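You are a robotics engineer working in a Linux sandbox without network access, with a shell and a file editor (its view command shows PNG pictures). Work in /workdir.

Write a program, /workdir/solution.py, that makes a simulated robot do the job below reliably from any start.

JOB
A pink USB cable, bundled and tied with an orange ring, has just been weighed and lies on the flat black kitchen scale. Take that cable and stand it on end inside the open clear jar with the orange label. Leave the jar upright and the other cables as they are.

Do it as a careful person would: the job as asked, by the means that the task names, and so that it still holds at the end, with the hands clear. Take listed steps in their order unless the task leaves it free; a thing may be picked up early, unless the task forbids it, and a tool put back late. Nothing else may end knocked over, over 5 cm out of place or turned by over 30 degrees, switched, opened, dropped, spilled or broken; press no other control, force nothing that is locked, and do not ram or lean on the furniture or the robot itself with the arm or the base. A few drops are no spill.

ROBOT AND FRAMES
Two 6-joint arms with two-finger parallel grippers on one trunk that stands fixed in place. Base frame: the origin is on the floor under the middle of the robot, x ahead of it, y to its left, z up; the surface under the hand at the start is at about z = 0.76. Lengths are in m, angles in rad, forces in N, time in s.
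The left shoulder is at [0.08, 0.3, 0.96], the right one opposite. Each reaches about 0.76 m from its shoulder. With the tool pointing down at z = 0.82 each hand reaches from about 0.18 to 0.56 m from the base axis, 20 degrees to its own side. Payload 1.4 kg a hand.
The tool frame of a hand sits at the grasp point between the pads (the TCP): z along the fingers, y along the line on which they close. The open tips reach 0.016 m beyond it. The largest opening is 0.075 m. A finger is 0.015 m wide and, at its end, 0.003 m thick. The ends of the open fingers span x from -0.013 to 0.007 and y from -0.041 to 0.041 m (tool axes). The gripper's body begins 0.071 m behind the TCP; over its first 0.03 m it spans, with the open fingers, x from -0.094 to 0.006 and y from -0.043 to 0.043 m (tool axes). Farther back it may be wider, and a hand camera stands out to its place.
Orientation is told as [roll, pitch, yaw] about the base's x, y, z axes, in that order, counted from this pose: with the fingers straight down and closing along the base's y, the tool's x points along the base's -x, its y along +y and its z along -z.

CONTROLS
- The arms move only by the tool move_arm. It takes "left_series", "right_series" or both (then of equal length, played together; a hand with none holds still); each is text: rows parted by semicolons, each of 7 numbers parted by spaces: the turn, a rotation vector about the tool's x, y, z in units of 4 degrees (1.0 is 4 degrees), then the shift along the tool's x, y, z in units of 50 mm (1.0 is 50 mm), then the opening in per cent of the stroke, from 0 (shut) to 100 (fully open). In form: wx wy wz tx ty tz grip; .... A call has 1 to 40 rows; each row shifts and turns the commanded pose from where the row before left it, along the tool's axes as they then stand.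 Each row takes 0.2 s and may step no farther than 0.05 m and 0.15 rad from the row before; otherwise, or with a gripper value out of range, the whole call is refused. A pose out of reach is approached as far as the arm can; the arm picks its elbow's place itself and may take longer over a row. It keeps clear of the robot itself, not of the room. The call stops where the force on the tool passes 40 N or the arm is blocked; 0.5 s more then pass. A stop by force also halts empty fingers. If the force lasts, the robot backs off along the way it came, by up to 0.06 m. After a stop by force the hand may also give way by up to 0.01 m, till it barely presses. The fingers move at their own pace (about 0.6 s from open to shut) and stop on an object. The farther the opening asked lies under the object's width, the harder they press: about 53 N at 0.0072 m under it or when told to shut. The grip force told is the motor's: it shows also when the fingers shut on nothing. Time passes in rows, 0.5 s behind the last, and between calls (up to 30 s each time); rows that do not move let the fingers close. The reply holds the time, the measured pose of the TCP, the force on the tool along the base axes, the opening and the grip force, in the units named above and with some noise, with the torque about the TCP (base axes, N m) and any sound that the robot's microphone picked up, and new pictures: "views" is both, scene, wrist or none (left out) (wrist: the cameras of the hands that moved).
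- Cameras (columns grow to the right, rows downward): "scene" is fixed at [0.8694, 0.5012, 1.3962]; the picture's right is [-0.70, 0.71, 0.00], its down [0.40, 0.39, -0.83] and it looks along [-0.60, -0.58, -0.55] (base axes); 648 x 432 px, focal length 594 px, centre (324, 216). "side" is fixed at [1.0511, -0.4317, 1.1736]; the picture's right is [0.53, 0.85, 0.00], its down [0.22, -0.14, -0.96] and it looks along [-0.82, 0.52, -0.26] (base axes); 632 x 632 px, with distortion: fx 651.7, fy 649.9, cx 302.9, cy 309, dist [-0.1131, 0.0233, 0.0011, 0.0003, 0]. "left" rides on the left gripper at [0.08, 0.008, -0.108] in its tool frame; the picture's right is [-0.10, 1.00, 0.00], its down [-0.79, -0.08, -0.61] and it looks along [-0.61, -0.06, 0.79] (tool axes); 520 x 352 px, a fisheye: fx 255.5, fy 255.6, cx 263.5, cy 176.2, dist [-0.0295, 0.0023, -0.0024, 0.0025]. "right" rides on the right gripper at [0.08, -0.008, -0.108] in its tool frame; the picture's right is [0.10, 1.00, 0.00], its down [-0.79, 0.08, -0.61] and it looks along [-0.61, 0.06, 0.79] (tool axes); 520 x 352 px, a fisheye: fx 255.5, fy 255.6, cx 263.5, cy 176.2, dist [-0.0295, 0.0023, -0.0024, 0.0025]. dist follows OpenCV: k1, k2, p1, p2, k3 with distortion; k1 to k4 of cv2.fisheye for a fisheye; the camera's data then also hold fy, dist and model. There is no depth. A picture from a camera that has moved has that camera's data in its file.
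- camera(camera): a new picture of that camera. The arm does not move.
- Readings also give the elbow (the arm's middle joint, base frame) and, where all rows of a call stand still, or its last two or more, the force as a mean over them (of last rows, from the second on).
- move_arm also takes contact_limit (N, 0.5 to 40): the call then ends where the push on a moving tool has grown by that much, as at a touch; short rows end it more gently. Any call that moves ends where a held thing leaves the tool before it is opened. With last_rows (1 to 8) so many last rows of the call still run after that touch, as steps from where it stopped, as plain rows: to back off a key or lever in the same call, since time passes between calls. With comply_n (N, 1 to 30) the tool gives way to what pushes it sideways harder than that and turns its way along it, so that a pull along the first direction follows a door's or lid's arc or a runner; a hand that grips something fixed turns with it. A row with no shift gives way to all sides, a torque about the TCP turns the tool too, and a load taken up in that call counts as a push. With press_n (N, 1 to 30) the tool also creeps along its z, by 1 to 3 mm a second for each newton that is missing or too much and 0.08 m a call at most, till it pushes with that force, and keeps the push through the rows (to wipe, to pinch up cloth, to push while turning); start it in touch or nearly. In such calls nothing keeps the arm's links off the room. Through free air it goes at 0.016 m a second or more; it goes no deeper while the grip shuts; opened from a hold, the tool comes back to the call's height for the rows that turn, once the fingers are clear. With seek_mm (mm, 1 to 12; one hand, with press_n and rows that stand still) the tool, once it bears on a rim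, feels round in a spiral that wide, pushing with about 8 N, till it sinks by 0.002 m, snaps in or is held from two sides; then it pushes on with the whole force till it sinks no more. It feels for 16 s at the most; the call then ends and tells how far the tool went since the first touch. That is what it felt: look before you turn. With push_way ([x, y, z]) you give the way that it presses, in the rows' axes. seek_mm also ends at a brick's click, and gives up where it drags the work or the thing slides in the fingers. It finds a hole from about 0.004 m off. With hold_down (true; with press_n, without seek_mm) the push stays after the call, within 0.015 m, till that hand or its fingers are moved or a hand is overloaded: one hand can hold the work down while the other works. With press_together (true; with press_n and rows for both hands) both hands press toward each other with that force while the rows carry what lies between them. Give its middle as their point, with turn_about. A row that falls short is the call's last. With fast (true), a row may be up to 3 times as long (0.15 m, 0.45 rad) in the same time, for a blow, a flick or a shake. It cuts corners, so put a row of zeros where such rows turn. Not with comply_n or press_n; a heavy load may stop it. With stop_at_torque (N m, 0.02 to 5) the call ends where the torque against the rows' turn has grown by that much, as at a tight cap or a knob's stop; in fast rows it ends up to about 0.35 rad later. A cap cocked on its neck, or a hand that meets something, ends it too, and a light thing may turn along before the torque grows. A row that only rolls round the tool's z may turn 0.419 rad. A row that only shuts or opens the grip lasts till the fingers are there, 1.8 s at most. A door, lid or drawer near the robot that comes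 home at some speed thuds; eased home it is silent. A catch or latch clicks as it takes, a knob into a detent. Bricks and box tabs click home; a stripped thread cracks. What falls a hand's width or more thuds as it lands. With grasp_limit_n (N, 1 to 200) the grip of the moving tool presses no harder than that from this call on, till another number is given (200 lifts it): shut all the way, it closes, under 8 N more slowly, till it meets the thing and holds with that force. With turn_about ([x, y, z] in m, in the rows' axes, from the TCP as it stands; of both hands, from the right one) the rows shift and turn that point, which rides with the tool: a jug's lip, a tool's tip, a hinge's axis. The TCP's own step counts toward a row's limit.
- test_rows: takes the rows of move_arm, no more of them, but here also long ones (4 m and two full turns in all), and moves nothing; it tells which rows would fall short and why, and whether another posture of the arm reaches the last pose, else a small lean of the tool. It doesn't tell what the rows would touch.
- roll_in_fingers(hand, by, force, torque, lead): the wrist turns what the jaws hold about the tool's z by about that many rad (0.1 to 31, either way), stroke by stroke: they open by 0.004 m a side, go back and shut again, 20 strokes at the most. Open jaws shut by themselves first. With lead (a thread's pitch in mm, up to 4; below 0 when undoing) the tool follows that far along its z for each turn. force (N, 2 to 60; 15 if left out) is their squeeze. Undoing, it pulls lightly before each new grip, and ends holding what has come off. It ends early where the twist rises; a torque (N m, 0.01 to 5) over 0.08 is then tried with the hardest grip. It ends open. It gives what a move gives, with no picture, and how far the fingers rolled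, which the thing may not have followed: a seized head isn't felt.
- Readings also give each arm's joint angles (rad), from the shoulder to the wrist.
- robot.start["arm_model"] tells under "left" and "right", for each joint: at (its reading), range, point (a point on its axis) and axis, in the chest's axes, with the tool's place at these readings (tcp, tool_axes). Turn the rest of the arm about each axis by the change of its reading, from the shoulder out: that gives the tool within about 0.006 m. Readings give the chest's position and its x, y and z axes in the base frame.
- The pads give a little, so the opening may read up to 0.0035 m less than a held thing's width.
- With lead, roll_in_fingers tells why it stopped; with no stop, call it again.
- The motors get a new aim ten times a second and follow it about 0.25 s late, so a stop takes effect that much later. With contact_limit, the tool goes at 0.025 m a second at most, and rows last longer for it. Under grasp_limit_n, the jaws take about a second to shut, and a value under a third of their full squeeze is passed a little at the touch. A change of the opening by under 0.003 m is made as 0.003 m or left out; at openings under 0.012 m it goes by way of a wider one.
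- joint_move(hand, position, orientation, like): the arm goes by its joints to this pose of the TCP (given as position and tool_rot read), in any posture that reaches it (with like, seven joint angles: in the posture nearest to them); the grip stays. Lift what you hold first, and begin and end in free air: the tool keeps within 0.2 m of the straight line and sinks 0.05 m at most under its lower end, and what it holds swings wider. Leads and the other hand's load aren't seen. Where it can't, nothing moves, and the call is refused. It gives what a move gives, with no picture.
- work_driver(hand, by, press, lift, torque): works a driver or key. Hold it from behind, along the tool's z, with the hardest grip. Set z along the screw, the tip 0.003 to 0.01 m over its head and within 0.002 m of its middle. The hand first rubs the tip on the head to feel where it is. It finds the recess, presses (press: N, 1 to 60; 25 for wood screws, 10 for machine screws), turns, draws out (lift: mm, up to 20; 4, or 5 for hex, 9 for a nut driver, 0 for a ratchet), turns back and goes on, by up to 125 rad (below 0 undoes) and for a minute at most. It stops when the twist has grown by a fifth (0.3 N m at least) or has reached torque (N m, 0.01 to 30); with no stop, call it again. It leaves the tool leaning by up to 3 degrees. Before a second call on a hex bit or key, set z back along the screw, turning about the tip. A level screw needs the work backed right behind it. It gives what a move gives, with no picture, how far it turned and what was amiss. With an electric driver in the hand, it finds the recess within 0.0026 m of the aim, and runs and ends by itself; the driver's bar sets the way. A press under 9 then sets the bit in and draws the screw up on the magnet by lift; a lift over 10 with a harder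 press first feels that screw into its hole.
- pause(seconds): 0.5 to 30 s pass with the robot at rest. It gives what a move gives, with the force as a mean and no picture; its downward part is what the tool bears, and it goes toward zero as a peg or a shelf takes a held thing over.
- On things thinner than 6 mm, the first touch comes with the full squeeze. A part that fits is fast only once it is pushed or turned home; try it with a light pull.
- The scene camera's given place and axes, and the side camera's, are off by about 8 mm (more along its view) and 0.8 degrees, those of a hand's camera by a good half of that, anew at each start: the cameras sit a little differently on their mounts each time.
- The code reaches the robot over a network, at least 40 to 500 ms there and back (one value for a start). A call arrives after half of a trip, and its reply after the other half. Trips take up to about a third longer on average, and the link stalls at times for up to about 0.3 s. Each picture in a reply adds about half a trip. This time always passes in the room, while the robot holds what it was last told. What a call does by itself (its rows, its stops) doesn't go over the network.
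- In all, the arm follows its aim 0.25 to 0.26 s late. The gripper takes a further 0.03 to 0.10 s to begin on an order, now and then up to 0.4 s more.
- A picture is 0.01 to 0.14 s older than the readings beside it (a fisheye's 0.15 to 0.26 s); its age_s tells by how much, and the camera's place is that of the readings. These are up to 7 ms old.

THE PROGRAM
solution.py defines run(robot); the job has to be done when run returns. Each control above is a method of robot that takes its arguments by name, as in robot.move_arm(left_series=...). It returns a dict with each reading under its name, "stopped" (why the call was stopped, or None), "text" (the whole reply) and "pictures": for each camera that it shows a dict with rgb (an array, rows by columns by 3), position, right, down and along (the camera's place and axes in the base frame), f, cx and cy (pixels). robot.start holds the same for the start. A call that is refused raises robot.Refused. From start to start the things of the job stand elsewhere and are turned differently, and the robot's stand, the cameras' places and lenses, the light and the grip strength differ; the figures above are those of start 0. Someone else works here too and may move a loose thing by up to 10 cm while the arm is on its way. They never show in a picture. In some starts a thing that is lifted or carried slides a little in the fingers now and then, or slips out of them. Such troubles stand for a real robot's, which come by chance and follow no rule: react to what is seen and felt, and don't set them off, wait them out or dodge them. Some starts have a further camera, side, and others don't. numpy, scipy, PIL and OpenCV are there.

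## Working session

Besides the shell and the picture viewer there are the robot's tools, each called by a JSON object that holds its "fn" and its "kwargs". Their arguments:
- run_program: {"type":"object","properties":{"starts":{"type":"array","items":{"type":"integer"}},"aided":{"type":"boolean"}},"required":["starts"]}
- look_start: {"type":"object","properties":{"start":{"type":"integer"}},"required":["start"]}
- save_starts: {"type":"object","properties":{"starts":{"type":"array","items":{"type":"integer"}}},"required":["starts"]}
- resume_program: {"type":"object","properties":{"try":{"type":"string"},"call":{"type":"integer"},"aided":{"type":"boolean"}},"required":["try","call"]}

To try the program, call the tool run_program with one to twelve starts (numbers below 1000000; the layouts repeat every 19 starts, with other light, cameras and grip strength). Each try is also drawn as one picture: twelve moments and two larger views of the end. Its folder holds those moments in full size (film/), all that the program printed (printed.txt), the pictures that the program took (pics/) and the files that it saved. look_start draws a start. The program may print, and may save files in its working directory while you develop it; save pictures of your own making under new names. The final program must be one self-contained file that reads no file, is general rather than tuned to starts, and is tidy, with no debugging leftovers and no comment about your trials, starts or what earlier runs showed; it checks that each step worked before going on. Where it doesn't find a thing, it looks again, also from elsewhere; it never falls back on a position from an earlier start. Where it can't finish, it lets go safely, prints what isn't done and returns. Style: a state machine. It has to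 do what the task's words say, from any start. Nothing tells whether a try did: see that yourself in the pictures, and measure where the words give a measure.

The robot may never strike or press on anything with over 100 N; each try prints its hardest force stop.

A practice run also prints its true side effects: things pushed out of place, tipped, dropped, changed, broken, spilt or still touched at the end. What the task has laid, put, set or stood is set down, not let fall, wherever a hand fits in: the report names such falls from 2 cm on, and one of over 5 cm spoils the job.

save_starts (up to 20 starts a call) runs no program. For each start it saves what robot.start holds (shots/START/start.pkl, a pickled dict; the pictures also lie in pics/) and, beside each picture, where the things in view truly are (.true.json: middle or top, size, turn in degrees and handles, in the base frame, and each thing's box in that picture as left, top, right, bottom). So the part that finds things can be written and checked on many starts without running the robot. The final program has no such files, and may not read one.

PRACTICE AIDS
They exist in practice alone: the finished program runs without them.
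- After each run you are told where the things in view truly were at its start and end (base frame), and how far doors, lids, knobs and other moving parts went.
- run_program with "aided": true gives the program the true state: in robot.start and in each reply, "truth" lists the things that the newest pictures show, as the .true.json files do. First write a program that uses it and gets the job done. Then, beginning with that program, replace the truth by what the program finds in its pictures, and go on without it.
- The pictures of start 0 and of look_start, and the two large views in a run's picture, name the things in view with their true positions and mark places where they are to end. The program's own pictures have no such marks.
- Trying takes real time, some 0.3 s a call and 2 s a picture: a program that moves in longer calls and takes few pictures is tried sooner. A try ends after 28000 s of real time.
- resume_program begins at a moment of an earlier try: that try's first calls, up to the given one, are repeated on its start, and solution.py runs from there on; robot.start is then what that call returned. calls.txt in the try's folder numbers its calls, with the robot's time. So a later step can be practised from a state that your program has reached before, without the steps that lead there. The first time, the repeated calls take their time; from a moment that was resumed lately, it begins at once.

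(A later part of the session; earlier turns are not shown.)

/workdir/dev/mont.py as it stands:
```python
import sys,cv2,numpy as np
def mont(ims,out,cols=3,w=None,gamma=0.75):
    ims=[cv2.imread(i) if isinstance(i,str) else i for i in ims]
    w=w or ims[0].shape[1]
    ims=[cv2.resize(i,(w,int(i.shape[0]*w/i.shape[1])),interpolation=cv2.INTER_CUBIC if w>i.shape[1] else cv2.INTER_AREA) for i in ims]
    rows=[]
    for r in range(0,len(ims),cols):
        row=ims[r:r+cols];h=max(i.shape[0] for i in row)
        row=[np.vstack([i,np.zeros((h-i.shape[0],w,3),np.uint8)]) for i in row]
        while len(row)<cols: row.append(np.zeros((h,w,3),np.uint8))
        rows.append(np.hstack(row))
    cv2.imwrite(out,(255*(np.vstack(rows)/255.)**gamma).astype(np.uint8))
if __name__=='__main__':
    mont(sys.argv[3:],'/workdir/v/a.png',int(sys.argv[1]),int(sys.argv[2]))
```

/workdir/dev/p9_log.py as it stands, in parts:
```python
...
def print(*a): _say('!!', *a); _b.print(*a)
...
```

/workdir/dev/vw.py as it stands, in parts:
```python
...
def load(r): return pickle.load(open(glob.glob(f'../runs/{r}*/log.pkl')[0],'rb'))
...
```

{"fn": "run_program", "kwargs": {"starts": [3,4,5,6,8,10,11,12,13,14,15,16], "aided": true}}

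```text
start 3: the program ran to its end; ended at 113 s after 74 calls; force stops 0; side effects: none; picture: runs/010_start3/film.png
truly, at the start (base frame, m): pink tied USB cable middle [0.467, -0.099, 0.785], turned -90.0 degrees; clear cable jar middle [0.491, 0.106, 0.828], turned -162.0 degrees; kitchen scale tare button middle [0.364, -0.155, 0.779], slid to -0.0 (shut 0.0, open 0.002); kitchen scale middle [0.45, -0.1, 0.769], turned -90.0 degrees; copper wool tip cleaner middle [0.62, 0.193, 0.776], turned -90.0 degrees; holder jaw middle [0.654, 0.268, 0.776], slid to -0.0 (shut 0.0, open 0.03); circuit board holder middle [0.655, 0.267, 0.769], turned -112.0 degrees; rosin dish middle [0.661, 0.323, 0.763], turned -90.0 degrees; soldering iron cord middle [0.695, -0.269, 0.768]; glass dipping dish middle [0.65, -0.135, 0.77], turned -90.0 degrees; green small USB plug middle [0.587, -0.034, 0.764], turned -122.0 degrees; green wide USB plug middle [0.591, 0.045, 0.763], turned 114.0 degrees; copper wire spool middle [0.709, 0.414, 0.775], turned -90.0 degrees; loose orange rubber ring middle [0.657, -0.075, 0.761]; paste pot lid middle [0.751, 0.316, 0.784], turned -90.0 degrees; green solder spool middle [0.743, 0.26, 0.775], turned -110.0 degrees
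truly, at the end (base frame, m): pink tied USB cable middle [0.476, 0.107, 0.819], turned 152.0 degrees; clear cable jar middle [0.49, 0.104, 0.828], turned -165.0 degrees; kitchen scale tare button middle [0.364, -0.155, 0.779], slid to -0.0 (shut 0.0, open 0.002); kitchen scale middle [0.45, -0.1, 0.769], turned -90.0 degrees; copper wool tip cleaner middle [0.62, 0.193, 0.776], turned -90.0 degrees; holder jaw middle [0.654, 0.268, 0.776], slid to -0.0 (shut 0.0, open 0.03); circuit board holder middle [0.655, 0.267, 0.769], turned -112.0 degrees; glass dipping dish middle [0.65, -0.135, 0.77], turned -90.0 degrees; rosin dish middle [0.661, 0.323, 0.763], turned -90.0 degrees; soldering iron cord middle [0.695, -0.269, 0.768]; green small USB plug middle [0.587, -0.034, 0.764], turned -122.0 degrees; green wide USB plug middle [0.591, 0.045, 0.763], turned 114.0 degrees; loose orange rubber ring middle [0.657, -0.075, 0.761]
truly, parts that move: kitchen scale tare button slides from 0 (shut) to 2 (open) mm: -0 at the start, -0 to -0 on the way, -0 at the end; holder jaw slides from 0 (shut) to 30 (open) mm: -0 at the start, -0 to -0 on the way, -0 at the end; lamp shade turns from -25 (shut) to 35 (open) degrees: -0 at the start, -0 to -0 on the way, -0 at the end
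CARRY: the hand's camera does not show the jar
CARRY: the hand's camera does not show the jar
Done: the cable stands in the jar.

start 4: the program ran to its end; ended at 97 s after 72 calls; force stops 0; side effects: none; picture: runs/010_start4/film.png
truly, at the start (base frame, m): pink tied USB cable middle [0.517, -0.149, 0.785], turned -90.0 degrees; clear cable jar middle [0.455, 0.125, 0.828], turned 91.0 degrees; kitchen scale tare button middle [0.414, -0.205, 0.779], slid to -0.0 (shut 0.0, open 0.002); kitchen scale middle [0.5, -0.15, 0.769], turned -90.0 degrees; copper wool tip cleaner middle [0.67, 0.143, 0.776], turned -90.0 degrees; holder jaw middle [0.704, 0.218, 0.776], slid to -0.0 (shut 0.0, open 0.03); rosin dish middle [0.711, 0.273, 0.763], turned -90.0 degrees; circuit board holder middle [0.705, 0.217, 0.769], turned -112.0 degrees; glass dipping dish middle [0.7, -0.185, 0.77], turned -90.0 degrees; green small USB plug middle [0.637, -0.084, 0.764], turned -122.0 degrees; soldering iron cord middle [0.745, -0.319, 0.768]; loose orange rubber ring middle [0.707, -0.125, 0.761]; copper wire spool middle [0.759, 0.364, 0.775], turned -90.0 degrees; green wide USB plug middle [0.641, -0.005, 0.763], turned 114.0 degrees; green untied USB cable middle [0.689, -0.05, 0.764]; paste pot lid middle [0.801, 0.266, 0.784], turned -90.0 degrees
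truly, at the end (base frame, m): pink tied USB cable middle [0.442, 0.131, 0.821], turned -29.0 degrees; clear cable jar middle [0.454, 0.124, 0.828], turned 89.0 degrees; kitchen scale tare button middle [0.414, -0.205, 0.779], slid to -0.0 (shut 0.0, open 0.002); kitchen scale middle [0.5, -0.15, 0.769], turned -90.0 degrees; copper wool tip cleaner middle [0.67, 0.143, 0.776], turned -90.0 degrees; holder jaw middle [0.704, 0.218, 0.776], slid to -0.0 (shut 0.0, open 0.03); green small USB plug middle [0.637, -0.084, 0.764], turned -122.0 degrees; circuit board holder middle [0.705, 0.217, 0.769], turned -112.0 degrees; rosin dish middle [0.711, 0.273, 0.763], turned -90.0 degrees; glass dipping dish middle [0.7, -0.185, 0.77], turned -90.0 degrees
truly, parts that move: kitchen scale tare button slides from 0 (shut) to 2 (open) mm: -0 at the start, -0 to -0 on the way, -0 at the end; holder jaw slides from 0 (shut) to 30 (open) mm: -0 at the start, -0 to -0 on the way, -0 at the end; lamp shade turns from -25 (shut) to 35 (open) degrees: -0 at the start, -0 to -0 on the way, -0 at the end
Done: the cable stands in the jar.

start 5: the program ran to its end; ended at 103 s after 76 calls; force stops 0; side effects: none; picture: runs/010_start5/film.png
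truly, at the start (base frame, m): pink tied USB cable middle [0.517, -0.149, 0.785], turned -90.0 degrees; clear cable jar middle [0.485, 0.07, 0.828], turned -20.0 degrees; kitchen scale tare button middle [0.414, -0.205, 0.779], slid to -0.0 (shut 0.0, open 0.002); kitchen scale middle [0.5, -0.15, 0.769], turned -90.0 degrees; copper wool tip cleaner middle [0.67, 0.143, 0.776], turned -90.0 degrees; holder jaw middle [0.704, 0.218, 0.776], slid to -0.0 (shut 0.0, open 0.03); circuit board holder middle [0.705, 0.217, 0.769], turned -112.0 degrees; rosin dish middle [0.711, 0.273, 0.763], turned -90.0 degrees; glass dipping dish middle [0.7, -0.185, 0.77], turned -90.0 degrees; green small USB plug middle [0.637, -0.084, 0.764], turned -122.0 degrees; soldering iron cord middle [0.745, -0.319, 0.768]; loose orange rubber ring middle [0.707, -0.125, 0.761]; copper wire spool middle [0.759, 0.364, 0.775], turned -90.0 degrees; green wide USB plug middle [0.641, -0.005, 0.763], turned 114.0 degrees; green untied USB cable middle [0.689, -0.05, 0.764]; blue small USB plug middle [0.754, -0.125, 0.764], turned -112.0 degrees
truly, at the end (base frame, m): pink tied USB cable middle [0.502, 0.058, 0.821], turned 150.0 degrees; clear cable jar middle [0.485, 0.07, 0.828], turned -20.0 degrees; kitchen scale tare button middle [0.414, -0.205, 0.779], slid to -0.0 (shut 0.0, open 0.002); kitchen scale middle [0.5, -0.15, 0.769], turned -90.0 degrees; copper wool tip cleaner middle [0.67, 0.143, 0.776], turned -90.0 degrees; green small USB plug middle [0.637, -0.084, 0.764], turned -122.0 degrees; holder jaw middle [0.704, 0.218, 0.776], slid to -0.0 (shut 0.0, open 0.03); circuit board holder middle [0.705, 0.217, 0.769], turned -112.0 degrees; glass dipping dish middle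 [0.7, -0.185, 0.77], turned -90.0 degrees; rosin dish middle [0.711, 0.273, 0.763], turned -90.0 degrees
truly, parts that move: kitchen scale tare button slides from 0 (shut) to 2 (open) mm: -0 at the start, -0 to -0 on the way, -0 at the end; holder jaw slides from 0 (shut) to 30 (open) mm: -0 at the start, -0 to -0 on the way, -0 at the end; lamp shade turns from -25 (shut) to 35 (open) degrees: -0 at the start, -0 to -0 on the way, -0 at the end
Done: the cable stands in the jar.

start 6: the program ran to its end; ended at 97 s after 72 calls; force stops 0; side effects: none; picture: runs/010_start6/film.png
truly, at the start (base frame, m): pink tied USB cable middle [0.517, -0.149, 0.785], turned -90.0 degrees; clear cable jar middle [0.529, 0.198, 0.828], turned -89.0 degrees; kitchen scale tare button middle [0.414, -0.205, 0.779], slid to -0.0 (shut 0.0, open 0.002); kitchen scale middle [0.5, -0.15, 0.769], turned -90.0 degrees; copper wool tip cleaner middle [0.67, 0.143, 0.776], turned -90.0 degrees; holder jaw middle [0.704, 0.218, 0.776], slid to -0.0 (shut 0.0, open 0.03); circuit board holder middle [0.705, 0.217, 0.769], turned -112.0 degrees; rosin dish middle [0.711, 0.273, 0.763], turned -90.0 degrees; glass dipping dish middle [0.7, -0.185, 0.77], turned -90.0 degrees; green small USB plug middle [0.637, -0.084, 0.764], turned -122.0 degrees; soldering iron cord middle [0.745, -0.319, 0.768]; loose orange rubber ring middle [0.707, -0.125, 0.761]; copper wire spool middle [0.759, 0.364, 0.775], turned -90.0 degrees; green wide USB plug middle [0.641, -0.005, 0.763], turned 114.0 degrees; green untied USB cable middle [0.689, -0.05, 0.764]; paste pot lid middle [0.801, 0.266, 0.784], turned -90.0 degrees
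truly, at the end (base frame, m): pink tied USB cable middle [0.545, 0.192, 0.821], turned 169.0 degrees; clear cable jar middle [0.527, 0.198, 0.828], turned -88.0 degrees; kitchen scale tare button middle [0.414, -0.205, 0.779], slid to -0.0 (shut 0.0, open 0.002); kitchen scale middle [0.5, -0.15, 0.769], turned -90.0 degrees; copper wool tip cleaner middle [0.67, 0.143, 0.776], turned -90.0 degrees; green small USB plug middle [0.637, -0.084, 0.764], turned -122.0 degrees; holder jaw middle [0.704, 0.218, 0.776], slid to -0.0 (shut 0.0, open 0.03); circuit board holder middle [0.705, 0.217, 0.769], turned -112.0 degrees; glass dipping dish middle [0.7, -0.185, 0.77], turned -90.0 degrees; rosin dish middle [0.711, 0.273, 0.763], turned -90.0 degrees
truly, parts that move: kitchen scale tare button slides from 0 (shut) to 2 (open) mm: -0 at the start, -0 to -0 on the way, -0 at the end; holder jaw slides from 0 (shut) to 30 (open) mm: -0 at the start, -0 to -0 on the way, -0 at the end; lamp shade turns from -25 (shut) to 35 (open) degrees: -0 at the start, -0 to -0 on the way, -0 at the end
Done: the cable stands in the jar.

start 8: the program ran to its end; ended at 103 s after 79 calls; force stops 0; side effects: none; picture: runs/010_start8/film.png
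truly, at the start (base frame, m): pink tied USB cable middle [0.517, -0.149, 0.785], turned -90.0 degrees; clear cable jar middle [0.46, 0.197, 0.828], turned -113.0 degrees; kitchen scale tare button middle [0.414, -0.205, 0.779], slid to -0.0 (shut 0.0, open 0.002); kitchen scale middle [0.5, -0.15, 0.769], turned -90.0 degrees; copper wool tip cleaner middle [0.67, 0.143, 0.776], turned -90.0 degrees; holder jaw middle [0.704, 0.218, 0.776], slid to -0.0 (shut 0.0, open 0.03); circuit board holder middle [0.705, 0.217, 0.769], turned -112.0 degrees; rosin dish middle [0.711, 0.273, 0.763], turned -90.0 degrees; glass dipping dish middle [0.7, -0.185, 0.77], turned -90.0 degrees; green small USB plug middle [0.637, -0.084, 0.764], turned -122.0 degrees; soldering iron cord middle [0.745, -0.319, 0.768]; loose orange rubber ring middle [0.707, -0.125, 0.761]; copper wire spool middle [0.759, 0.364, 0.775], turned -90.0 degrees; green wide USB plug middle [0.641, -0.005, 0.763], turned 114.0 degrees; green untied USB cable middle [0.689, -0.05, 0.764]; paste pot lid middle [0.801, 0.266, 0.784], turned -90.0 degrees
truly, at the end (base frame, m): pink tied USB cable middle [0.446, 0.203, 0.821], turned -11.0 degrees; clear cable jar middle [0.46, 0.198, 0.828], turned -112.0 degrees; kitchen scale tare button middle [0.414, -0.205, 0.779], slid to -0.0 (shut 0.0, open 0.002); kitchen scale middle [0.5, -0.15, 0.769], turned -90.0 degrees; copper wool tip cleaner middle [0.67, 0.143, 0.776], turned -90.0 degrees; green small USB plug middle [0.637, -0.084, 0.764], turned -122.0 degrees; holder jaw middle [0.704, 0.218, 0.776], slid to -0.0 (shut 0.0, open 0.03); glass dipping dish middle [0.7, -0.185, 0.77], turned -90.0 degrees; circuit board holder middle [0.705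, 0.217, 0.769], turned -112.0 degrees; rosin dish middle [0.711, 0.273, 0.763], turned -90.0 degrees
truly, parts that move: kitchen scale tare button slides from 0 (shut) to 2 (open) mm: -0 at the start, -0 to -0 on the way, -0 at the end; holder jaw slides from 0 (shut) to 30 (open) mm: -0 at the start, -0 to -0 on the way, -0 at the end; lamp shade turns from -25 (shut) to 35 (open) degrees: -0 at the start, -0 to -0 on the way, -0 at the end; straight tweezers leaf turns from 0 (shut) to 3 (open) degrees: -0 at the start, -0 to -0 on the way, -0 at the end
CARRY: the hand's camera does not show the jar
Done: the cable stands in the jar.

start 10: the program ran to its end; ended at 81 s after 76 calls; force stops 0; side effects: hank pink is still touched; picture: runs/010_start10/film.png
truly, at the start (base frame, m): pink tied USB cable middle [0.567, -0.149, 0.785], turned -90.0 degrees; clear cable jar middle [0.527, 0.22, 0.828], turned -173.0 degrees; kitchen scale tare button middle [0.464, -0.205, 0.779], slid to -0.0 (shut 0.0, open 0.002); kitchen scale middle [0.55, -0.15, 0.769], turned -90.0 degrees; copper wool tip cleaner middle [0.72, 0.143, 0.776], turned -90.0 degrees; green small USB plug middle [0.687, -0.084, 0.764], turned -122.0 degrees; holder jaw middle [0.754, 0.218, 0.776], slid to -0.0 (shut 0.0, open 0.03); circuit board holder middle [0.755, 0.217, 0.769], turned -112.0 degrees; rosin dish middle [0.761, 0.273, 0.763], turned -90.0 degrees; glass dipping dish middle [0.75, -0.185, 0.77], turned -90.0 degrees; soldering iron cord middle [0.795, -0.319, 0.768]; loose orange rubber ring middle [0.757, -0.125, 0.761]; green wide USB plug middle [0.691, -0.005, 0.763], turned 114.0 degrees; copper wire spool middle [0.809, 0.364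, 0.775], turned -90.0 degrees; green untied USB cable middle [0.739, -0.05, 0.764]
truly, at the end (base frame, m): pink tied USB cable middle [0.509, 0.221, 1.001], turned -9.0 degrees; clear cable jar middle [0.527, 0.22, 0.828], turned -173.0 degrees; kitchen scale tare button middle [0.464, -0.205, 0.779], slid to -0.0 (shut 0.0, open 0.002); kitchen scale middle [0.55, -0.15, 0.769], turned -90.0 degrees; copper wool tip cleaner middle [0.72, 0.143, 0.776], turned -90.0 degrees; holder jaw middle [0.754, 0.218, 0.776], slid to -0.0 (shut 0.0, open 0.03); circuit board holder middle [0.755, 0.217, 0.769], turned -112.0 degrees; rosin dish middle [0.761, 0.273, 0.763], turned -90.0 degrees; green wide USB plug middle [0.691, -0.005, 0.763], turned 114.0 degrees; lamp shade middle [0.925, 0.239, 0.984], turned to -0.0 degrees (shut -25.0, open 35.0); copper wire spool middle [0.809, 0.364, 0.775], turned -90.0 degrees
truly, parts that move: kitchen scale tare button slides from 0 (shut) to 2 (open) mm: -0 at the start, -0 to -0 on the way, -0 at the end; holder jaw slides from 0 (shut) to 30 (open) mm: -0 at the start, -0 to -0 on the way, -0 at the end; lamp shade turns from -25 (shut) to 35 (open) degrees: -0 at the start, -0 to -0 on the way, -0 at the end
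CARRY: the hand's camera does not show the jar
CARRY: the hand's camera does not show the jar
CARRY: the hand's camera does not show the jar
CARRY: the hand's camera does not show the jar
CARRY: the hand's camera does not show the jar
CARRY: the hand's camera does not show the jar
CARRY: the hand's camera does not show the jar
CARRY: the hand's camera does not show the jar
CARRY: the hand's camera does not show the jar
CARRY: the hand's camera does not show the jar
CARRY: the hand's camera does not show the jar
The left hand is not put away: a pose is out of the left arm's reach
Not done: the cable is not seen standing in the jar.

start 11: the program ran to its end; ended at 106 s after 69 calls; force stops 0; side effects: none; picture: runs/010_start11/film.png
truly, at the start (base frame, m): pink tied USB cable middle [0.567, -0.099, 0.785], turned -90.0 degrees; clear cable jar middle [0.554, 0.16, 0.828], turned 104.0 degrees; kitchen scale tare button middle [0.464, -0.155, 0.779], slid to -0.0 (shut 0.0, open 0.002); kitchen scale middle [0.55, -0.1, 0.769], turned -90.0 degrees; copper wool tip cleaner middle [0.72, 0.193, 0.776], turned -90.0 degrees; holder jaw middle [0.754, 0.268, 0.776], slid to -0.0 (shut 0.0, open 0.03); circuit board holder middle [0.755, 0.267, 0.769], turned -112.0 degrees; rosin dish middle [0.761, 0.323, 0.763], turned -90.0 degrees; glass dipping dish middle [0.75, -0.135, 0.77], turned -90.0 degrees; green wide USB plug middle [0.691, 0.045, 0.763], turned 114.0 degrees; soldering iron cord middle [0.795, -0.269, 0.768]; green small USB plug middle [0.687, -0.034, 0.764], turned -122.0 degrees; loose orange rubber ring middle [0.757, -0.075, 0.761]; copper wire spool middle [0.809, 0.414, 0.775], turned -90.0 degrees
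truly, at the end (base frame, m): pink tied USB cable middle [0.574, 0.159, 0.821], turned 165.0 degrees; clear cable jar middle [0.554, 0.162, 0.828], turned 105.0 degrees; kitchen scale tare button middle [0.464, -0.155, 0.779], slid to -0.0 (shut 0.0, open 0.002); kitchen scale middle [0.55, -0.1, 0.769], turned -90.0 degrees; copper wool tip cleaner middle [0.72, 0.193, 0.776], turned -90.0 degrees
truly, parts that move: kitchen scale tare button slides from 0 (shut) to 2 (open) mm: -0 at the start, -0 to -0 on the way, -0 at the end; holder jaw slides from 0 (shut) to 30 (open) mm: -0 at the start, -0 to -0 on the way, -0 at the end; lamp shade turns from -25 (shut) to 35 (open) degrees: -0 at the start, -0 to -0 on the way, -0 at the end
Done: the cable stands in the jar.

start 12: the program ran to its end; ended at 94 s after 67 calls; force stops 0; side effects: none; picture: runs/010_start12/film.png
truly, at the start (base frame, m): pink tied USB cable middle [0.517, -0.149, 0.785], turned -90.0 degrees; clear cable jar middle [0.526, 0.123, 0.828], turned 156.0 degrees; kitchen scale tare button middle [0.414, -0.205, 0.779], slid to -0.0 (shut 0.0, open 0.002); kitchen scale middle [0.5, -0.15, 0.769], turned -90.0 degrees; copper wool tip cleaner middle [0.67, 0.143, 0.776], turned -90.0 degrees; holder jaw middle [0.704, 0.218, 0.776], slid to -0.0 (shut 0.0, open 0.03); circuit board holder middle [0.705, 0.217, 0.769], turned -112.0 degrees; rosin dish middle [0.711, 0.273, 0.763], turned -90.0 degrees; glass dipping dish middle [0.7, -0.185, 0.77], turned -90.0 degrees; green small USB plug middle [0.637, -0.084, 0.764], turned -122.0 degrees; soldering iron cord middle [0.745, -0.319, 0.768]; loose orange rubber ring middle [0.707, -0.125, 0.761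]; copper wire spool middle [0.759, 0.364, 0.775], turned -90.0 degrees; green wide USB plug middle [0.641, -0.005, 0.763], turned 114.0 degrees; green untied USB cable middle [0.689, -0.05, 0.764]; paste pot lid middle [0.801, 0.266, 0.784], turned -90.0 degrees
truly, at the end (base frame, m): pink tied USB cable middle [0.541, 0.112, 0.821], turned 162.0 degrees; clear cable jar middle [0.526, 0.123, 0.828], turned 156.0 degrees; kitchen scale tare button middle [0.414, -0.205, 0.779], slid to -0.0 (shut 0.0, open 0.002); kitchen scale middle [0.5, -0.15, 0.769], turned -90.0 degrees; green small USB plug middle [0.637, -0.084, 0.764], turned -122.0 degrees; copper wool tip cleaner middle [0.67, 0.143, 0.776], turned -90.0 degrees; glass dipping dish middle [0.7, -0.185, 0.77], turned -90.0 degrees; holder jaw middle [0.704, 0.218, 0.776], slid to -0.0 (shut 0.0, open 0.03); circuit board holder middle [0.705, 0.217, 0.769], turned -112.0 degrees; rosin dish middle [0.711, 0.273, 0.763], turned -90.0 degrees
truly, parts that move: kitchen scale tare button slides from 0 (shut) to 2 (open) mm: -0 at the start, -0 to -0 on the way, -0 at the end; holder jaw slides from 0 (shut) to 30 (open) mm: -0 at the start, -0 to -0 on the way, -0 at the end; lamp shade turns from -25 (shut) to 35 (open) degrees: -0 at the start, -0 to -0 on the way, -0 at the end
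Done: the cable stands in the jar.

start 13: the program ran to its end; ended at 117 s after 73 calls; force stops 0; side effects: none; picture: runs/010_start13/film.png
truly, at the start (base frame, m): pink tied USB cable middle [0.517, -0.099, 0.785], turned -90.0 degrees; clear cable jar middle [0.487, 0.202, 0.828], turned 149.0 degrees; kitchen scale tare button middle [0.414, -0.155, 0.779], slid to -0.0 (shut 0.0, open 0.002); kitchen scale middle [0.5, -0.1, 0.769], turned -90.0 degrees; copper wool tip cleaner middle [0.67, 0.193, 0.776], turned -90.0 degrees; holder jaw middle [0.704, 0.268, 0.776], slid to -0.0 (shut 0.0, open 0.03); circuit board holder middle [0.705, 0.267, 0.769], turned -112.0 degrees; rosin dish middle [0.711, 0.323, 0.763], turned -90.0 degrees; glass dipping dish middle [0.7, -0.135, 0.77], turned -90.0 degrees; soldering iron cord middle [0.745, -0.269, 0.768]; green wide USB plug middle [0.641, 0.045, 0.763], turned 114.0 degrees; green small USB plug middle [0.637, -0.034, 0.764], turned -122.0 degrees; copper wire spool middle [0.759, 0.414, 0.775], turned -90.0 degrees; paste pot lid middle [0.801, 0.316, 0.784], turned -90.0 degrees; green solder spool middle [0.793, 0.26, 0.775], turned -110.0 degrees; green paste pot middle [0.801, 0.316, 0.773], turned -90.0 degrees
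truly, at the end (base frame, m): pink tied USB cable middle [0.505, 0.201, 0.821], turned 165.0 degrees; clear cable jar middle [0.487, 0.202, 0.828], turned 148.0 degrees; kitchen scale tare button middle [0.414, -0.155, 0.779], slid to -0.0 (shut 0.0, open 0.002); kitchen scale middle [0.5, -0.1, 0.769], turned -90.0 degrees; copper wool tip cleaner middle [0.67, 0.193, 0.776], turned -90.0 degrees; holder jaw middle [0.704, 0.268, 0.776], slid to -0.0 (shut 0.0, open 0.03); circuit board holder middle [0.705, 0.267, 0.769], turned -112.0 degrees; glass dipping dish middle [0.7, -0.135, 0.77], turned -90.0 degrees; rosin dish middle [0.711, 0.323, 0.763], turned -90.0 degrees; green small USB plug middle [0.637, -0.034, 0.764], turned -122.0 degrees
truly, parts that move: kitchen scale tare button slides from 0 (shut) to 2 (open) mm: -0 at the start, -0 to -0 on the way, -0 at the end; holder jaw slides from 0 (shut) to 30 (open) mm: -0 at the start, -0 to -0 on the way, -0 at the end; lamp shade turns from -25 (shut) to 35 (open) degrees: -0 at the start, -0 to -0 on the way, -0 at the end
Done: the cable stands in the jar.

start 14: the program ran to its end; ended at 104 s after 68 calls; force stops 0; side effects: none; picture: runs/010_start14/film.png
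truly, at the start (base frame, m): pink tied USB cable middle [0.567, -0.149, 0.785], turned -90.0 degrees; clear cable jar middle [0.492, 0.204, 0.828], turned -59.0 degrees; kitchen scale tare button middle [0.464, -0.205, 0.779], slid to -0.0 (shut 0.0, open 0.002); kitchen scale middle [0.55, -0.15, 0.769], turned -90.0 degrees; copper wool tip cleaner middle [0.72, 0.143, 0.776], turned -90.0 degrees; holder jaw middle [0.754, 0.218, 0.776], slid to -0.0 (shut 0.0, open 0.03); circuit board holder middle [0.755, 0.217, 0.769], turned -112.0 degrees; green small USB plug middle [0.687, -0.084, 0.764], turned -122.0 degrees; rosin dish middle [0.761, 0.273, 0.763], turned -90.0 degrees; glass dipping dish middle [0.75, -0.185, 0.77], turned -90.0 degrees; soldering iron cord middle [0.795, -0.319, 0.768]; copper wire spool middle [0.809, 0.364, 0.775], turned -90.0 degrees; green wide USB plug middle [0.691, -0.005, 0.763], turned 114.0 degrees; green untied USB cable middle [0.739, -0.05, 0.764]
truly, at the end (base frame, m): pink tied USB cable middle [0.511, 0.203, 0.821], turned 167.0 degrees; clear cable jar middle [0.493, 0.204, 0.828], turned -59.0 degrees; kitchen scale tare button middle [0.464, -0.205, 0.779], slid to -0.0 (shut 0.0, open 0.002); kitchen scale middle [0.55, -0.15, 0.769], turned -90.0 degrees; copper wool tip cleaner middle [0.72, 0.143, 0.776], turned -90.0 degrees
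truly, parts that move: kitchen scale tare button slides from 0 (shut) to 2 (open) mm: -0 at the start, -0 to -0 on the way, -0 at the end; holder jaw slides from 0 (shut) to 30 (open) mm: -0 at the start, -0 to -0 on the way, -0 at the end; lamp shade turns from -25 (shut) to 35 (open) degrees: -0 at the start, -0 to -0 on the way, -0 at the end
Done: the cable stands in the jar.

start 15: the program ran to its end; ended at 96 s after 68 calls; force stops 0; side effects: none; picture: runs/010_start15/film.png
truly, at the start (base frame, m): pink tied USB cable middle [0.517, -0.149, 0.785], turned -90.0 degrees; clear cable jar middle [0.462, 0.138, 0.828], turned 111.0 degrees; kitchen scale tare button middle [0.414, -0.205, 0.779], slid to -0.0 (shut 0.0, open 0.002); kitchen scale middle [0.5, -0.15, 0.769], turned -90.0 degrees; copper wool tip cleaner middle [0.67, 0.143, 0.776], turned -90.0 degrees; holder jaw middle [0.704, 0.218, 0.776], slid to -0.0 (shut 0.0, open 0.03); circuit board holder middle [0.705, 0.217, 0.769], turned -112.0 degrees; rosin dish middle [0.711, 0.273, 0.763], turned -90.0 degrees; glass dipping dish middle [0.7, -0.185, 0.77], turned -90.0 degrees; green small USB plug middle [0.637, -0.084, 0.764], turned -122.0 degrees; soldering iron cord middle [0.745, -0.319, 0.768]; copper wire spool middle [0.759, 0.364, 0.775], turned -90.0 degrees; green wide USB plug middle [0.641, -0.005, 0.763], turned 114.0 degrees; green untied USB cable middle [0.689, -0.05, 0.764]; paste pot lid middle [0.801, 0.266, 0.784], turned -90.0 degrees; blue small USB plug middle [0.754, -0.125, 0.764], turned -112.0 degrees
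truly, at the end (base frame, m): pink tied USB cable middle [0.469, 0.123, 0.821], turned 151.0 degrees; clear cable jar middle [0.456, 0.137, 0.828], turned 115.0 degrees; kitchen scale tare button middle [0.414, -0.205, 0.779], slid to -0.0 (shut 0.0, open 0.002); kitchen scale middle [0.5, -0.15, 0.769], turned -90.0 degrees; copper wool tip cleaner middle [0.67, 0.143, 0.776], turned -90.0 degrees; holder jaw middle [0.704, 0.218, 0.776], slid to -0.0 (shut 0.0, open 0.03); green small USB plug middle [0.637, -0.084, 0.764], turned -122.0 degrees; circuit board holder middle [0.705, 0.217, 0.769], turned -112.0 degrees; rosin dish middle [0.711, 0.273, 0.763], turned -90.0 degrees; glass dipping dish middle [0.7, -0.185, 0.77], turned -90.0 degrees
truly, parts that move: kitchen scale tare button slides from 0 (shut) to 2 (open) mm: -0 at the start, -0 to -0 on the way, -0 at the end; holder jaw slides from 0 (shut) to 30 (open) mm: -0 at the start, -0 to -0 on the way, -0 at the end; lamp shade turns from -25 (shut) to 35 (open) degrees: -0 at the start, -0 to -0 on the way, -0 at the end
Done: the cable stands in the jar.

start 16: the program ran to its end; ended at 97 s after 71 calls; force stops 0; side effects: none; picture: runs/010_start16/film.png
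truly, at the start (base frame, m): pink tied USB cable middle [0.517, -0.149, 0.785], turned -90.0 degrees; clear cable jar middle [0.426, 0.137, 0.828], turned -122.0 degrees; kitchen scale tare button middle [0.414, -0.205, 0.779], slid to -0.0 (shut 0.0, open 0.002); kitchen scale middle [0.5, -0.15, 0.769], turned -90.0 degrees; copper wool tip cleaner middle [0.67, 0.143, 0.776], turned -90.0 degrees; holder jaw middle [0.704, 0.218, 0.776], slid to -0.0 (shut 0.0, open 0.03); circuit board holder middle [0.705, 0.217, 0.769], turned -112.0 degrees; rosin dish middle [0.711, 0.273, 0.763], turned -90.0 degrees; glass dipping dish middle [0.7, -0.185, 0.77], turned -90.0 degrees; green small USB plug middle [0.637, -0.084, 0.764], turned -122.0 degrees; soldering iron cord middle [0.745, -0.319, 0.768]; copper wire spool middle [0.759, 0.364, 0.775], turned -90.0 degrees; green wide USB plug middle [0.641, -0.005, 0.763], turned 114.0 degrees; green untied USB cable middle [0.689, -0.05, 0.764]; paste pot lid middle [0.801, 0.266, 0.784], turned -90.0 degrees; blue small USB plug middle [0.754, -0.125, 0.764], turned -112.0 degrees
truly, at the end (base frame, m): pink tied USB cable middle [0.443, 0.128, 0.821], turned 156.0 degrees; clear cable jar middle [0.426, 0.137, 0.828], turned -122.0 degrees; kitchen scale tare button middle [0.414, -0.205, 0.779], slid to -0.0 (shut 0.0, open 0.002); kitchen scale middle [0.5, -0.15, 0.769], turned -90.0 degrees; copper wool tip cleaner middle [0.67, 0.143, 0.776], turned -90.0 degrees; holder jaw middle [0.704, 0.218, 0.776], slid to -0.0 (shut 0.0, open 0.03); green small USB plug middle [0.637, -0.084, 0.764], turned -122.0 degrees; circuit board holder middle [0.705, 0.217, 0.769], turned -112.0 degrees; glass dipping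 dish middle [0.7, -0.185, 0.77], turned -90.0 degrees; rosin dish middle [0.711, 0.273, 0.763], turned -90.0 degrees
truly, parts that move: kitchen scale tare button slides from 0 (shut) to 2 (open) mm: -0 at the start, -0 to -0 on the way, -0 at the end; holder jaw slides from 0 (shut) to 30 (open) mm: -0 at the start, -0 to -0 on the way, -0 at the end
Done: the cable stands in the jar.
```

```bash
cd /workdir/dev && for s in 10 3 8; do echo "--- $s"; sed -n '/== carry/,/== lower/p' ../runs/010_start$s/trace.txt | cut -c1-170 | head -24; done; tail -8 ../runs/010_start10/trace.txt
```

```text
--- 10
== carry t=60.3
  #14 scene cable ([0.531, -0.116, 0.908], -91.0, [0.863, 0.952]) jar ([0.527, 0.22, 0.828], 0)
     find_jar#14: [0.547 0.213 0.896] up [-0.027  0.014] score 0.59
   l sweep 3.9s [0.487 0.224 1.027] err [ 1 -4 -7] 1d gap 0.0124 q [10 23 67 64 90  1]
  #15 left cable ([0.509, 0.215, 0.988], -14.0, [0.929, 1.047]) jar ([0.527, 0.22, 0.828], 0)
     sight_cable#15: [0.49  0.226 0.986] moved [ 0  1 -1] tool [15  3 38] ax [ 0.399 -0.006  0.917]
     find_jar#15: None
!! CARRY: the hand's camera does not show the jar
== recover t=64.2
== carry t=64.2
  #16 scene cable ([0.509, 0.215, 0.988], -14.0, [0.929, 1.047]) jar ([0.527, 0.22, 0.828], 0)
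     find_jar#16: [0.547 0.218 0.891] up [-0.019  0.016] score 0.59
   l sweep 1.6s [0.483 0.227 1.033] err [-2 -1 -2] 0d gap 0.0124 q [10 22 67 65 90  0]
  #17 left cable ([0.506, 0.219, 0.994], -9.0, [0.935, 1.054]) jar ([0.527, 0.22, 0.828], 0)
     sight_cable#17: [0.487 0.23  0.992] moved [ 1  0 -1] tool [15  3 39] ax [ 0.393 -0.017  0.919]
     find_jar#17: None
!! CARRY: the hand's camera does not show the jar
== recover t=65.8
== carry t=65.8
  #18 scene cable ([0.506, 0.219, 0.994], -9.0, [0.935, 1.054]) jar ([0.527, 0.22, 0.828], 0)
     find_jar#18: [0.547 0.218 0.891] up [-0.019  0.015] score 0.61
   l sweep 1.7s [0.484 0.228 1.037] err [-1  0  1] 0d gap 0.0124 q [10 22 66 65 90  0]
  #19 left cable ([0.506, 0.22, 0.998], -8.0, [0.939, 1.057]) jar ([0.527, 0.22, 0.828], 0)
     sight_cable#19: [0.488 0.23  0.995] moved [0 0 0] tool [15  3 39] ax [ 0.396 -0.021  0.918]
--- 3
== carry t=71.4
  #15 scene cable ([0.441, -0.063, 0.928], 102.0, [0.878, 0.979]) jar ([0.491, 0.106, 0.828], 0)
     find_jar#15: [0.495 0.112 0.887] up [-0.011  0.012] score 0.48
   l sweep 4.1s [0.453 0.124 1.032] err [-2 -2 -4] 0d gap 0.0126 q [24 22 67 64 90  0]
  #16 left cable ([0.47, 0.108, 0.986], 163.0, [0.926, 1.046]) jar ([0.491, 0.106, 0.828], 0)
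     sight_cable#16: [0.452 0.121 0.99 ] moved [ 0  0 -1] tool [18 -3 38] ax [ 0.387 -0.038  0.922]
     find_jar#16: None
!! CARRY: the hand's camera does not show the jar
== recover t=75.5
== carry t=75.5
  #17 scene cable ([0.47, 0.108, 0.986], 163.0, [0.926, 1.046]) jar ([0.491, 0.106, 0.828], 0)
     find_jar#17: [0.495 0.113 0.885] up [-0.011  0.013] score 0.44
   l sweep 2.5s [0.455 0.127 1.037] err [0 0 0] 0d gap 0.0126 q [24 23 64 67 90  0]
  #18 left cable ([0.471, 0.111, 0.991], 165.0, [0.931, 1.05]) jar ([0.491, 0.106, 0.828], 0)
     sight_cable#18: [0.454 0.124 0.994] moved [0 0 0] tool [18 -3 39] ax [ 0.376 -0.037  0.926]
     find_jar#18: None
!! CARRY: the hand's camera does not show the jar
== recover t=78.0
== carry t=78.0
  #19 scene cable ([0.471, 0.111, 0.991], 165.0, [0.931, 1.05]) jar ([0.491, 0.106, 0.828], 0)
     find_jar#19: [0.495 0.112 0.887] up [-0.009  0.009] score 0.43
   l sweep 2.3s [0.454 0.127 1.037] err [0 0 0] 0d gap 0.0122 q [24 23 64 67 90  0]
  #20 left cable ([0.47, 0.112, 0.99], 165.0, [0.93, 1.05]) jar ([0.491, 0.106, 0.828], 0)
     sight_cable#20: [0.453 0.125 0.994] moved [0 0 0] tool [19 -3 39] ax [ 0.375 -0.034  0.926]
--- 8
== carry t=64.7
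  #14 scene cable ([0.479, -0.105, 0.908], -96.0, [0.858, 0.957]) jar ([0.46, 0.197, 0.828], 0)
     find_jar#14: None
  #15 side cable ([0.479, -0.105, 0.908], -96.0, [0.858, 0.957]) jar ([0.46, 0.197, 0.828], 0)
     find_jar#15: None
   l sweep 3.8s [0.427 0.197 1.029] err [ 4 -5 -4] 1d gap 0.0124 q [16  8 86 58 90  0]
  #16 left cable ([0.429, 0.194, 0.995], -19.0, [0.934, 1.055]) jar ([0.46, 0.197, 0.828], 0)
     sight_cable#16: [0.429 0.199 0.99 ] moved [ 0  1 -1] tool [17  3 35] ax [0.425 0.001 0.905]
     find_jar#16: None
!! CARRY: the hand's camera does not show the jar
== recover t=68.5
== carry t=68.5
  #17 scene cable ([0.429, 0.194, 0.995], -19.0, [0.934, 1.055]) jar ([0.46, 0.197, 0.828], 0)
     find_jar#17: None
  #18 side cable ([0.429, 0.194, 0.995], -19.0, [0.934, 1.055]) jar ([0.46, 0.197, 0.828], 0)
     find_jar#18: [0.471 0.174 0.903] up [-0.013 -0.004] score 0.29
   l sweep 2.1s [0.423 0.203 1.034] err [1 1 1] 0d gap 0.0124 q [15  7 86 58 90  0]
  #19 left cable ([0.426, 0.2, 1.0], -14.0, [0.939, 1.061]) jar ([0.46, 0.197, 0.828], 0)
     sight_cable#19: [0.426 0.206 0.995] moved [0 0 0] tool [17  3 35] ax [ 0.422 -0.005  0.906]
     find_jar#19: [0.454 0.207 0.896] up [ 0.024 -0.013] score 0.66
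   l glide 1.7s [0.445 0.21  1.02 ] err [-5  2  1] 0d gap 0.0124
  #20 left cable ([0.447, 0.207, 0.986], -12.0, [0.926, 1.046]) jar ([0.46, 0.197, 0.828], 0)
     sight_cable#20: [0.447 0.213 0.98 ] moved [ 1  0 -1] tool [17  4 36] ax [ 0.412 -0.013  0.911]
     find_jar#20: [0.456 0.204 0.896] up [ 0.015 -0.017] score 0.65
   l sweep 1.7s [0.486 0.228 1.04 ] err [0 0 2] 0d gap 0.0124 q [10 22 65 65 90  0]
  #35 left cable ([0.509, 0.221, 1.001], -9.0, [0.942, 1.061]) jar ([0.527, 0.22, 0.828], 0)
     sight_cable#35: [0.492 0.23  0.996] moved [0 0 0] tool [14  3 42] ax [ 0.408 -0.024  0.912]
     find_jar#35: None
!! CARRY: the hand's camera does not show the jar
== finish t=81.1
!! The left hand is not put away: a pose is out of the left arm's reach
!! Not done: the cable is not seen standing in the jar.
```

```bash
cd /workdir/dev && python3 vw.py fp 4 r010_start10 15 r010_start3 16 r010_start8 16 14 15 19
```

```text
(no output)
```

View /workdir/v/a.png

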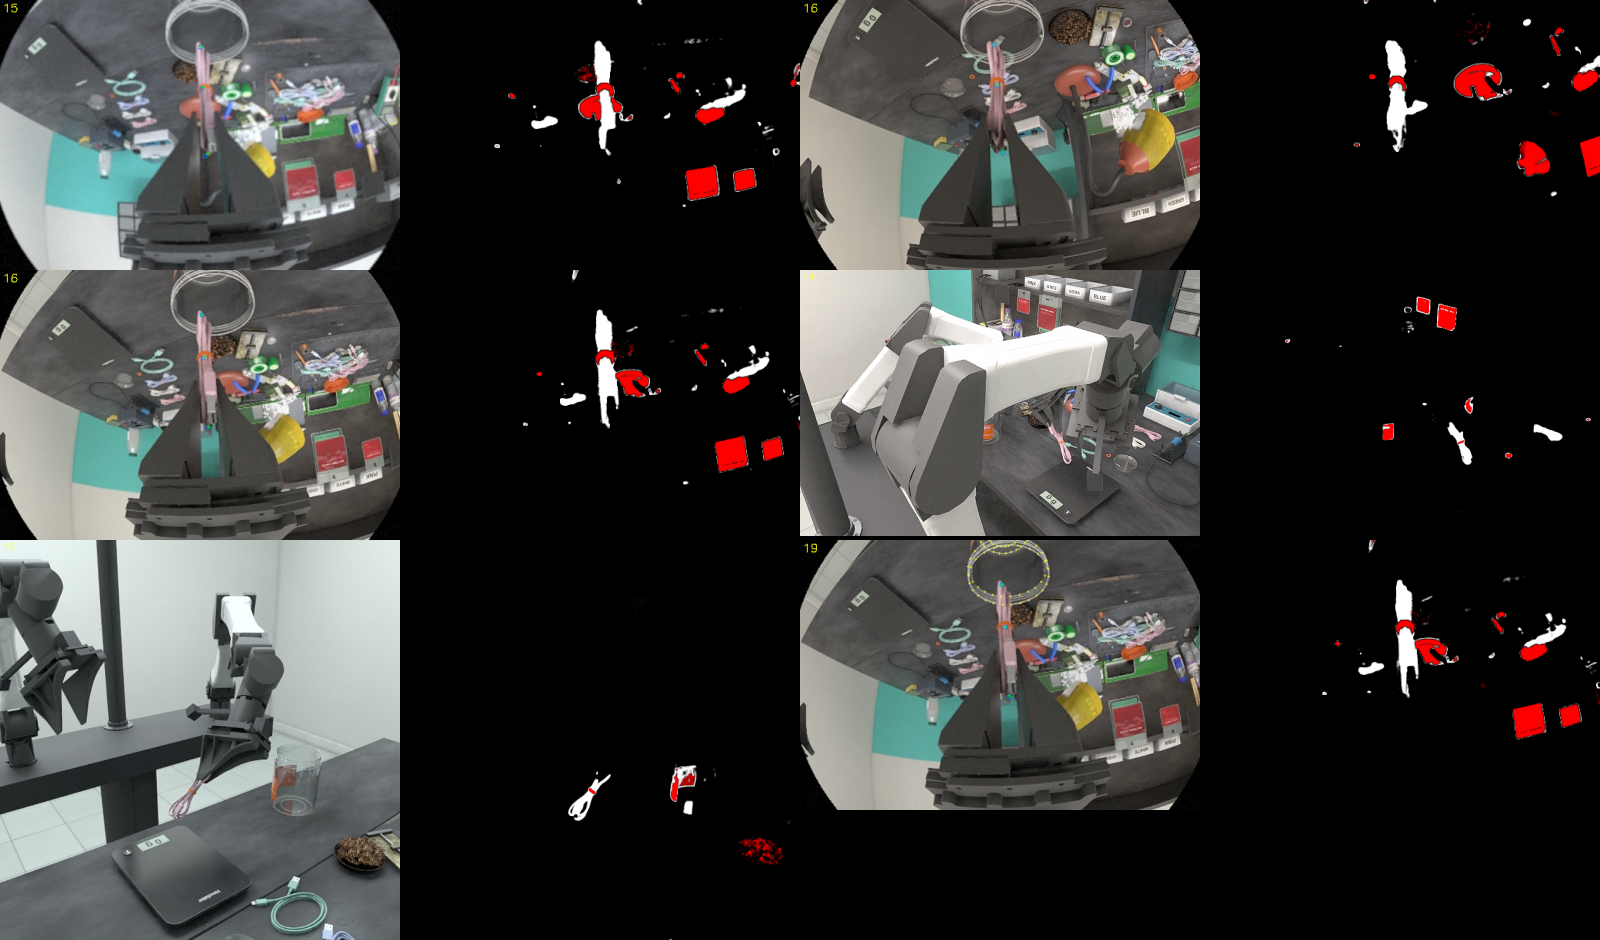

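```bash
cd /workdir/dev && cat > ln.py <<'E'
import sys
from vw import *
def th(e,n):
    t=e['truth'];t=t['things'] if isinstance(t,dict) else t
    r=[k for k in t if k['name']==n]; return r[0] if r else None
for r in sys.argv[1:]:
    L=pickle.load(open(f'../runs/{r}/log.pkl','rb'))
    lo=[e for e in L if e['state']=='lower'];ve=[e for e in L if e['state']=='verify']
    if not ve: continue
    out=r
    for e in (lo[-2],lo[-1],ve[-1]):
        c,j=th(e,'pink tied USB cable'),th(e,'clear cable jar')
        if not c or not j: out+=' --';continue
        h=np.arctan2(j['centre'][1]-0.3,j['centre'][0]-0.08);d=np.array(c['centre'][:2])-j['centre'][:2]
        out+=f" | out {1000*d@[np.cos(h),np.sin(h)]:.0f} side {1000*d@[-np.sin(h),np.cos(h)]:.0f} z {c['centre'][2]} tilt {c.get('tilt')} yaw {c['yaw']-np.degrees(h):.0f} j{j['centre'][:2]}"
    print(out)
print(c)
E
cd ../runs; R=$(ls -d 010_*); cd ../dev; python3 ln.py $R
```

```text
010_start11 | out 3 side 2 z 0.871 tilt 90 yaw 184 j[0.554, 0.16] | out 5 side 3 z 0.822 tilt 90 yaw 162 j[0.554, 0.16] | out 20 side 3 z 0.821 tilt 90 yaw 181 j[0.554, 0.162]
010_start12 | out -1 side -4 z 0.871 tilt 89 yaw -146 j[0.526, 0.123] | out -0 side -4 z 0.822 tilt 89 yaw -128 j[0.526, 0.123] | out 18 side -5 z 0.821 tilt 90 yaw 184 j[0.526, 0.123]
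010_start13 | out -4 side -2 z 0.863 tilt 90 yaw -157 j[0.487, 0.202] | out 0 side 4 z 0.822 tilt 90 yaw -158 j[0.487, 0.202] | out 18 side 3 z 0.821 tilt 90 yaw 179 j[0.487, 0.202]
010_start14 | out -2 side 4 z 0.871 tilt 90 yaw -2 j[0.492, 0.204] | out -1 side 4 z 0.822 tilt 90 yaw -7 j[0.492, 0.204] | out 18 side 3 z 0.821 tilt 90 yaw 180 j[0.493, 0.204]
010_start15 | out -7 side -5 z 0.873 tilt 90 yaw -4 j[0.462, 0.138] | out -3 side -5 z 0.822 tilt 90 yaw 5 j[0.462, 0.138] | out 17 side -8 z 0.821 tilt 90 yaw 174 j[0.456, 0.137]
010_start16 | out 0 side -1 z 0.869 tilt 90 yaw -3 j[0.426, 0.137] | out -1 side -0 z 0.822 tilt 90 yaw -2 j[0.426, 0.137] | out 19 side -1 z 0.821 tilt 90 yaw 181 j[0.426, 0.137]
010_start3 | out -6 side -4 z 0.866 tilt 90 yaw 175 j[0.491, 0.106] | out 3 side -4 z 0.822 tilt 90 yaw 177 j[0.491, 0.106] | out -14 side -3 z 0.819 tilt 90 yaw 178 j[0.49, 0.104]
010_start4 | out -14 side 4 z 0.878 tilt 90 yaw 0 j[0.455, 0.125] | out -8 side -0 z 0.822 tilt 91 yaw 1 j[0.455, 0.125] | out -14 side 1 z 0.821 tilt 90 yaw -4 j[0.454, 0.124]
010_start5 | out -2 side -3 z 0.873 tilt 90 yaw -1 j[0.485, 0.07] | out -0 side -1 z 0.822 tilt 90 yaw -1 j[0.485, 0.07] | out 21 side -2 z 0.821 tilt 90 yaw 180 j[0.485, 0.07]
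010_start6 | out -7 side -3 z 0.872 tilt 90 yaw 1 j[0.529, 0.198] | out -5 side -2 z 0.823 tilt 90 yaw -1 j[0.529, 0.198] | out 19 side -2 z 0.821 tilt 90 yaw 182 j[0.527, 0.198]
010_start8 | out -9 side 4 z 0.876 tilt 91 yaw 4 j[0.46, 0.197] | out -4 side 2 z 0.823 tilt 90 yaw 2 j[0.46, 0.197] | out -15 side 1 z 0.821 tilt 90 yaw 4 j[0.46, 0.198]
{'name': 'pink tied USB cable', 'centre': [0.446, 0.203, 0.821], 'size': [0.117, 0.038, 0.013], 'yaw': -11.0, 'tilt': 90, 'foot_top_z': [0.76, 0.883]}
```

```bash
cd /workdir/runs && for s in 3 4 5 6 8 11 12 13 14 15 16; do echo -n "$s: "; sed -n '/== carry/,/== lower/p' 010_start$s/trace.txt | grep sight_cable | tail -1 | sed 's/.*tool//'; done; sed -n '/== lower/,$p' 010_start15/trace.txt | cut -c1-170
```

```text
3:  [19 -3 39] ax [ 0.375 -0.041  0.926]
4:  [18  1 36] ax [0.424 0.002 0.906]
5:  [19 -2 36] ax [ 0.428 -0.032  0.903]
6:  [18 -2 37] ax [ 0.404 -0.008  0.915]
8:  [17  4 36] ax [ 0.412 -0.013  0.911]
11:  [19  0 36] ax [0.431 0.001 0.902]
12:  [18 -8 40] ax [ 0.382 -0.007  0.924]
13:  [18  3 41] ax [ 0.373 -0.005  0.928]
14:  [21  3 39] ax [ 0.408 -0.005  0.913]
15:  [17 -5 39] ax [ 0.382 -0.004  0.924]
16:  [16 -1 36] ax [ 0.405 -0.013  0.914]
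== lower t=65.7
   l glide 1.3s [0.452 0.137 1.015] err [ 0 -1  3] 0d gap 0.0123
   l feel_down 5.4s [0.453 0.137 0.974] (0.035,) went [  1   0 -41] F [2.99, -1.88, 2.64] gap 0.0123
   l glide 2.4s [0.453 0.134 0.936] err [0 0 1] 0d gap 0.0123
  #17 left cable ([0.457, 0.135, 0.899], -32.0, [0.839, 0.958]) jar ([0.462, 0.138, 0.828], 0)
     find_jar#17: [0.46  0.129 0.895] up [-0.003  0.041] score 0.88
   l glide 1.5s [0.451 0.134 0.911] err [-1  0  0] 0d gap 0.0123
  #18 left cable ([0.454, 0.136, 0.873], -27.0, [0.814, 0.932]) jar ([0.462, 0.138, 0.828], 0)
     find_jar#18: [0.459 0.13  0.894] up [0.002 0.036] score 0.82
   l glide 1.5s [0.452 0.134 0.889] err [1 0 2] 0d gap 0.0123
   l feel_down 6.5s [0.453 0.133 0.859] (0.05,) went [  2  -1 -30] F [0.11, 0.44, 4.32] gap 0.0123
  #19 side cable ([0.457, 0.135, 0.822], -18.0, [0.763, 0.882]) jar ([0.462, 0.138, 0.828], 0)
== release t=84.3
   l grip 1.4s [0.454 0.133 0.859] (0.0223,) went [0 0 0] F [-0.12, 0.59, 1.73] gap 0.0224
   l glide 3.0s [0.451 0.134 0.937] err [ 0 -1  2] 0d gap 0.0224
   l glide 2.2s [0.451 0.138 1.035] err [-1  0  6] 1d gap 0.0224
== verify t=92.1
   l sweep 1.5s [0.39  0.164 0.988] err [ 1  0 -2] 1d gap 0.0224 q [ 21   2 102  48  87  -1]
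  #20 left cable ([0.469, 0.123, 0.821], 151.0, [0.76, 0.882]) jar ([0.456, 0.137, 0.828], 0)
     find_jar#20: [0.454 0.128 0.895] up [0.001 0.035] score 0.88
     standing_share#20: 0.98
== finish t=93.6
   l sweep 2.1s [0.373 0.27  1.042] err [3 0 2] 1d gap 0.0224 q [  0 -11 104  54  74 -25]
!! Done: the cable stands in the jar.
```

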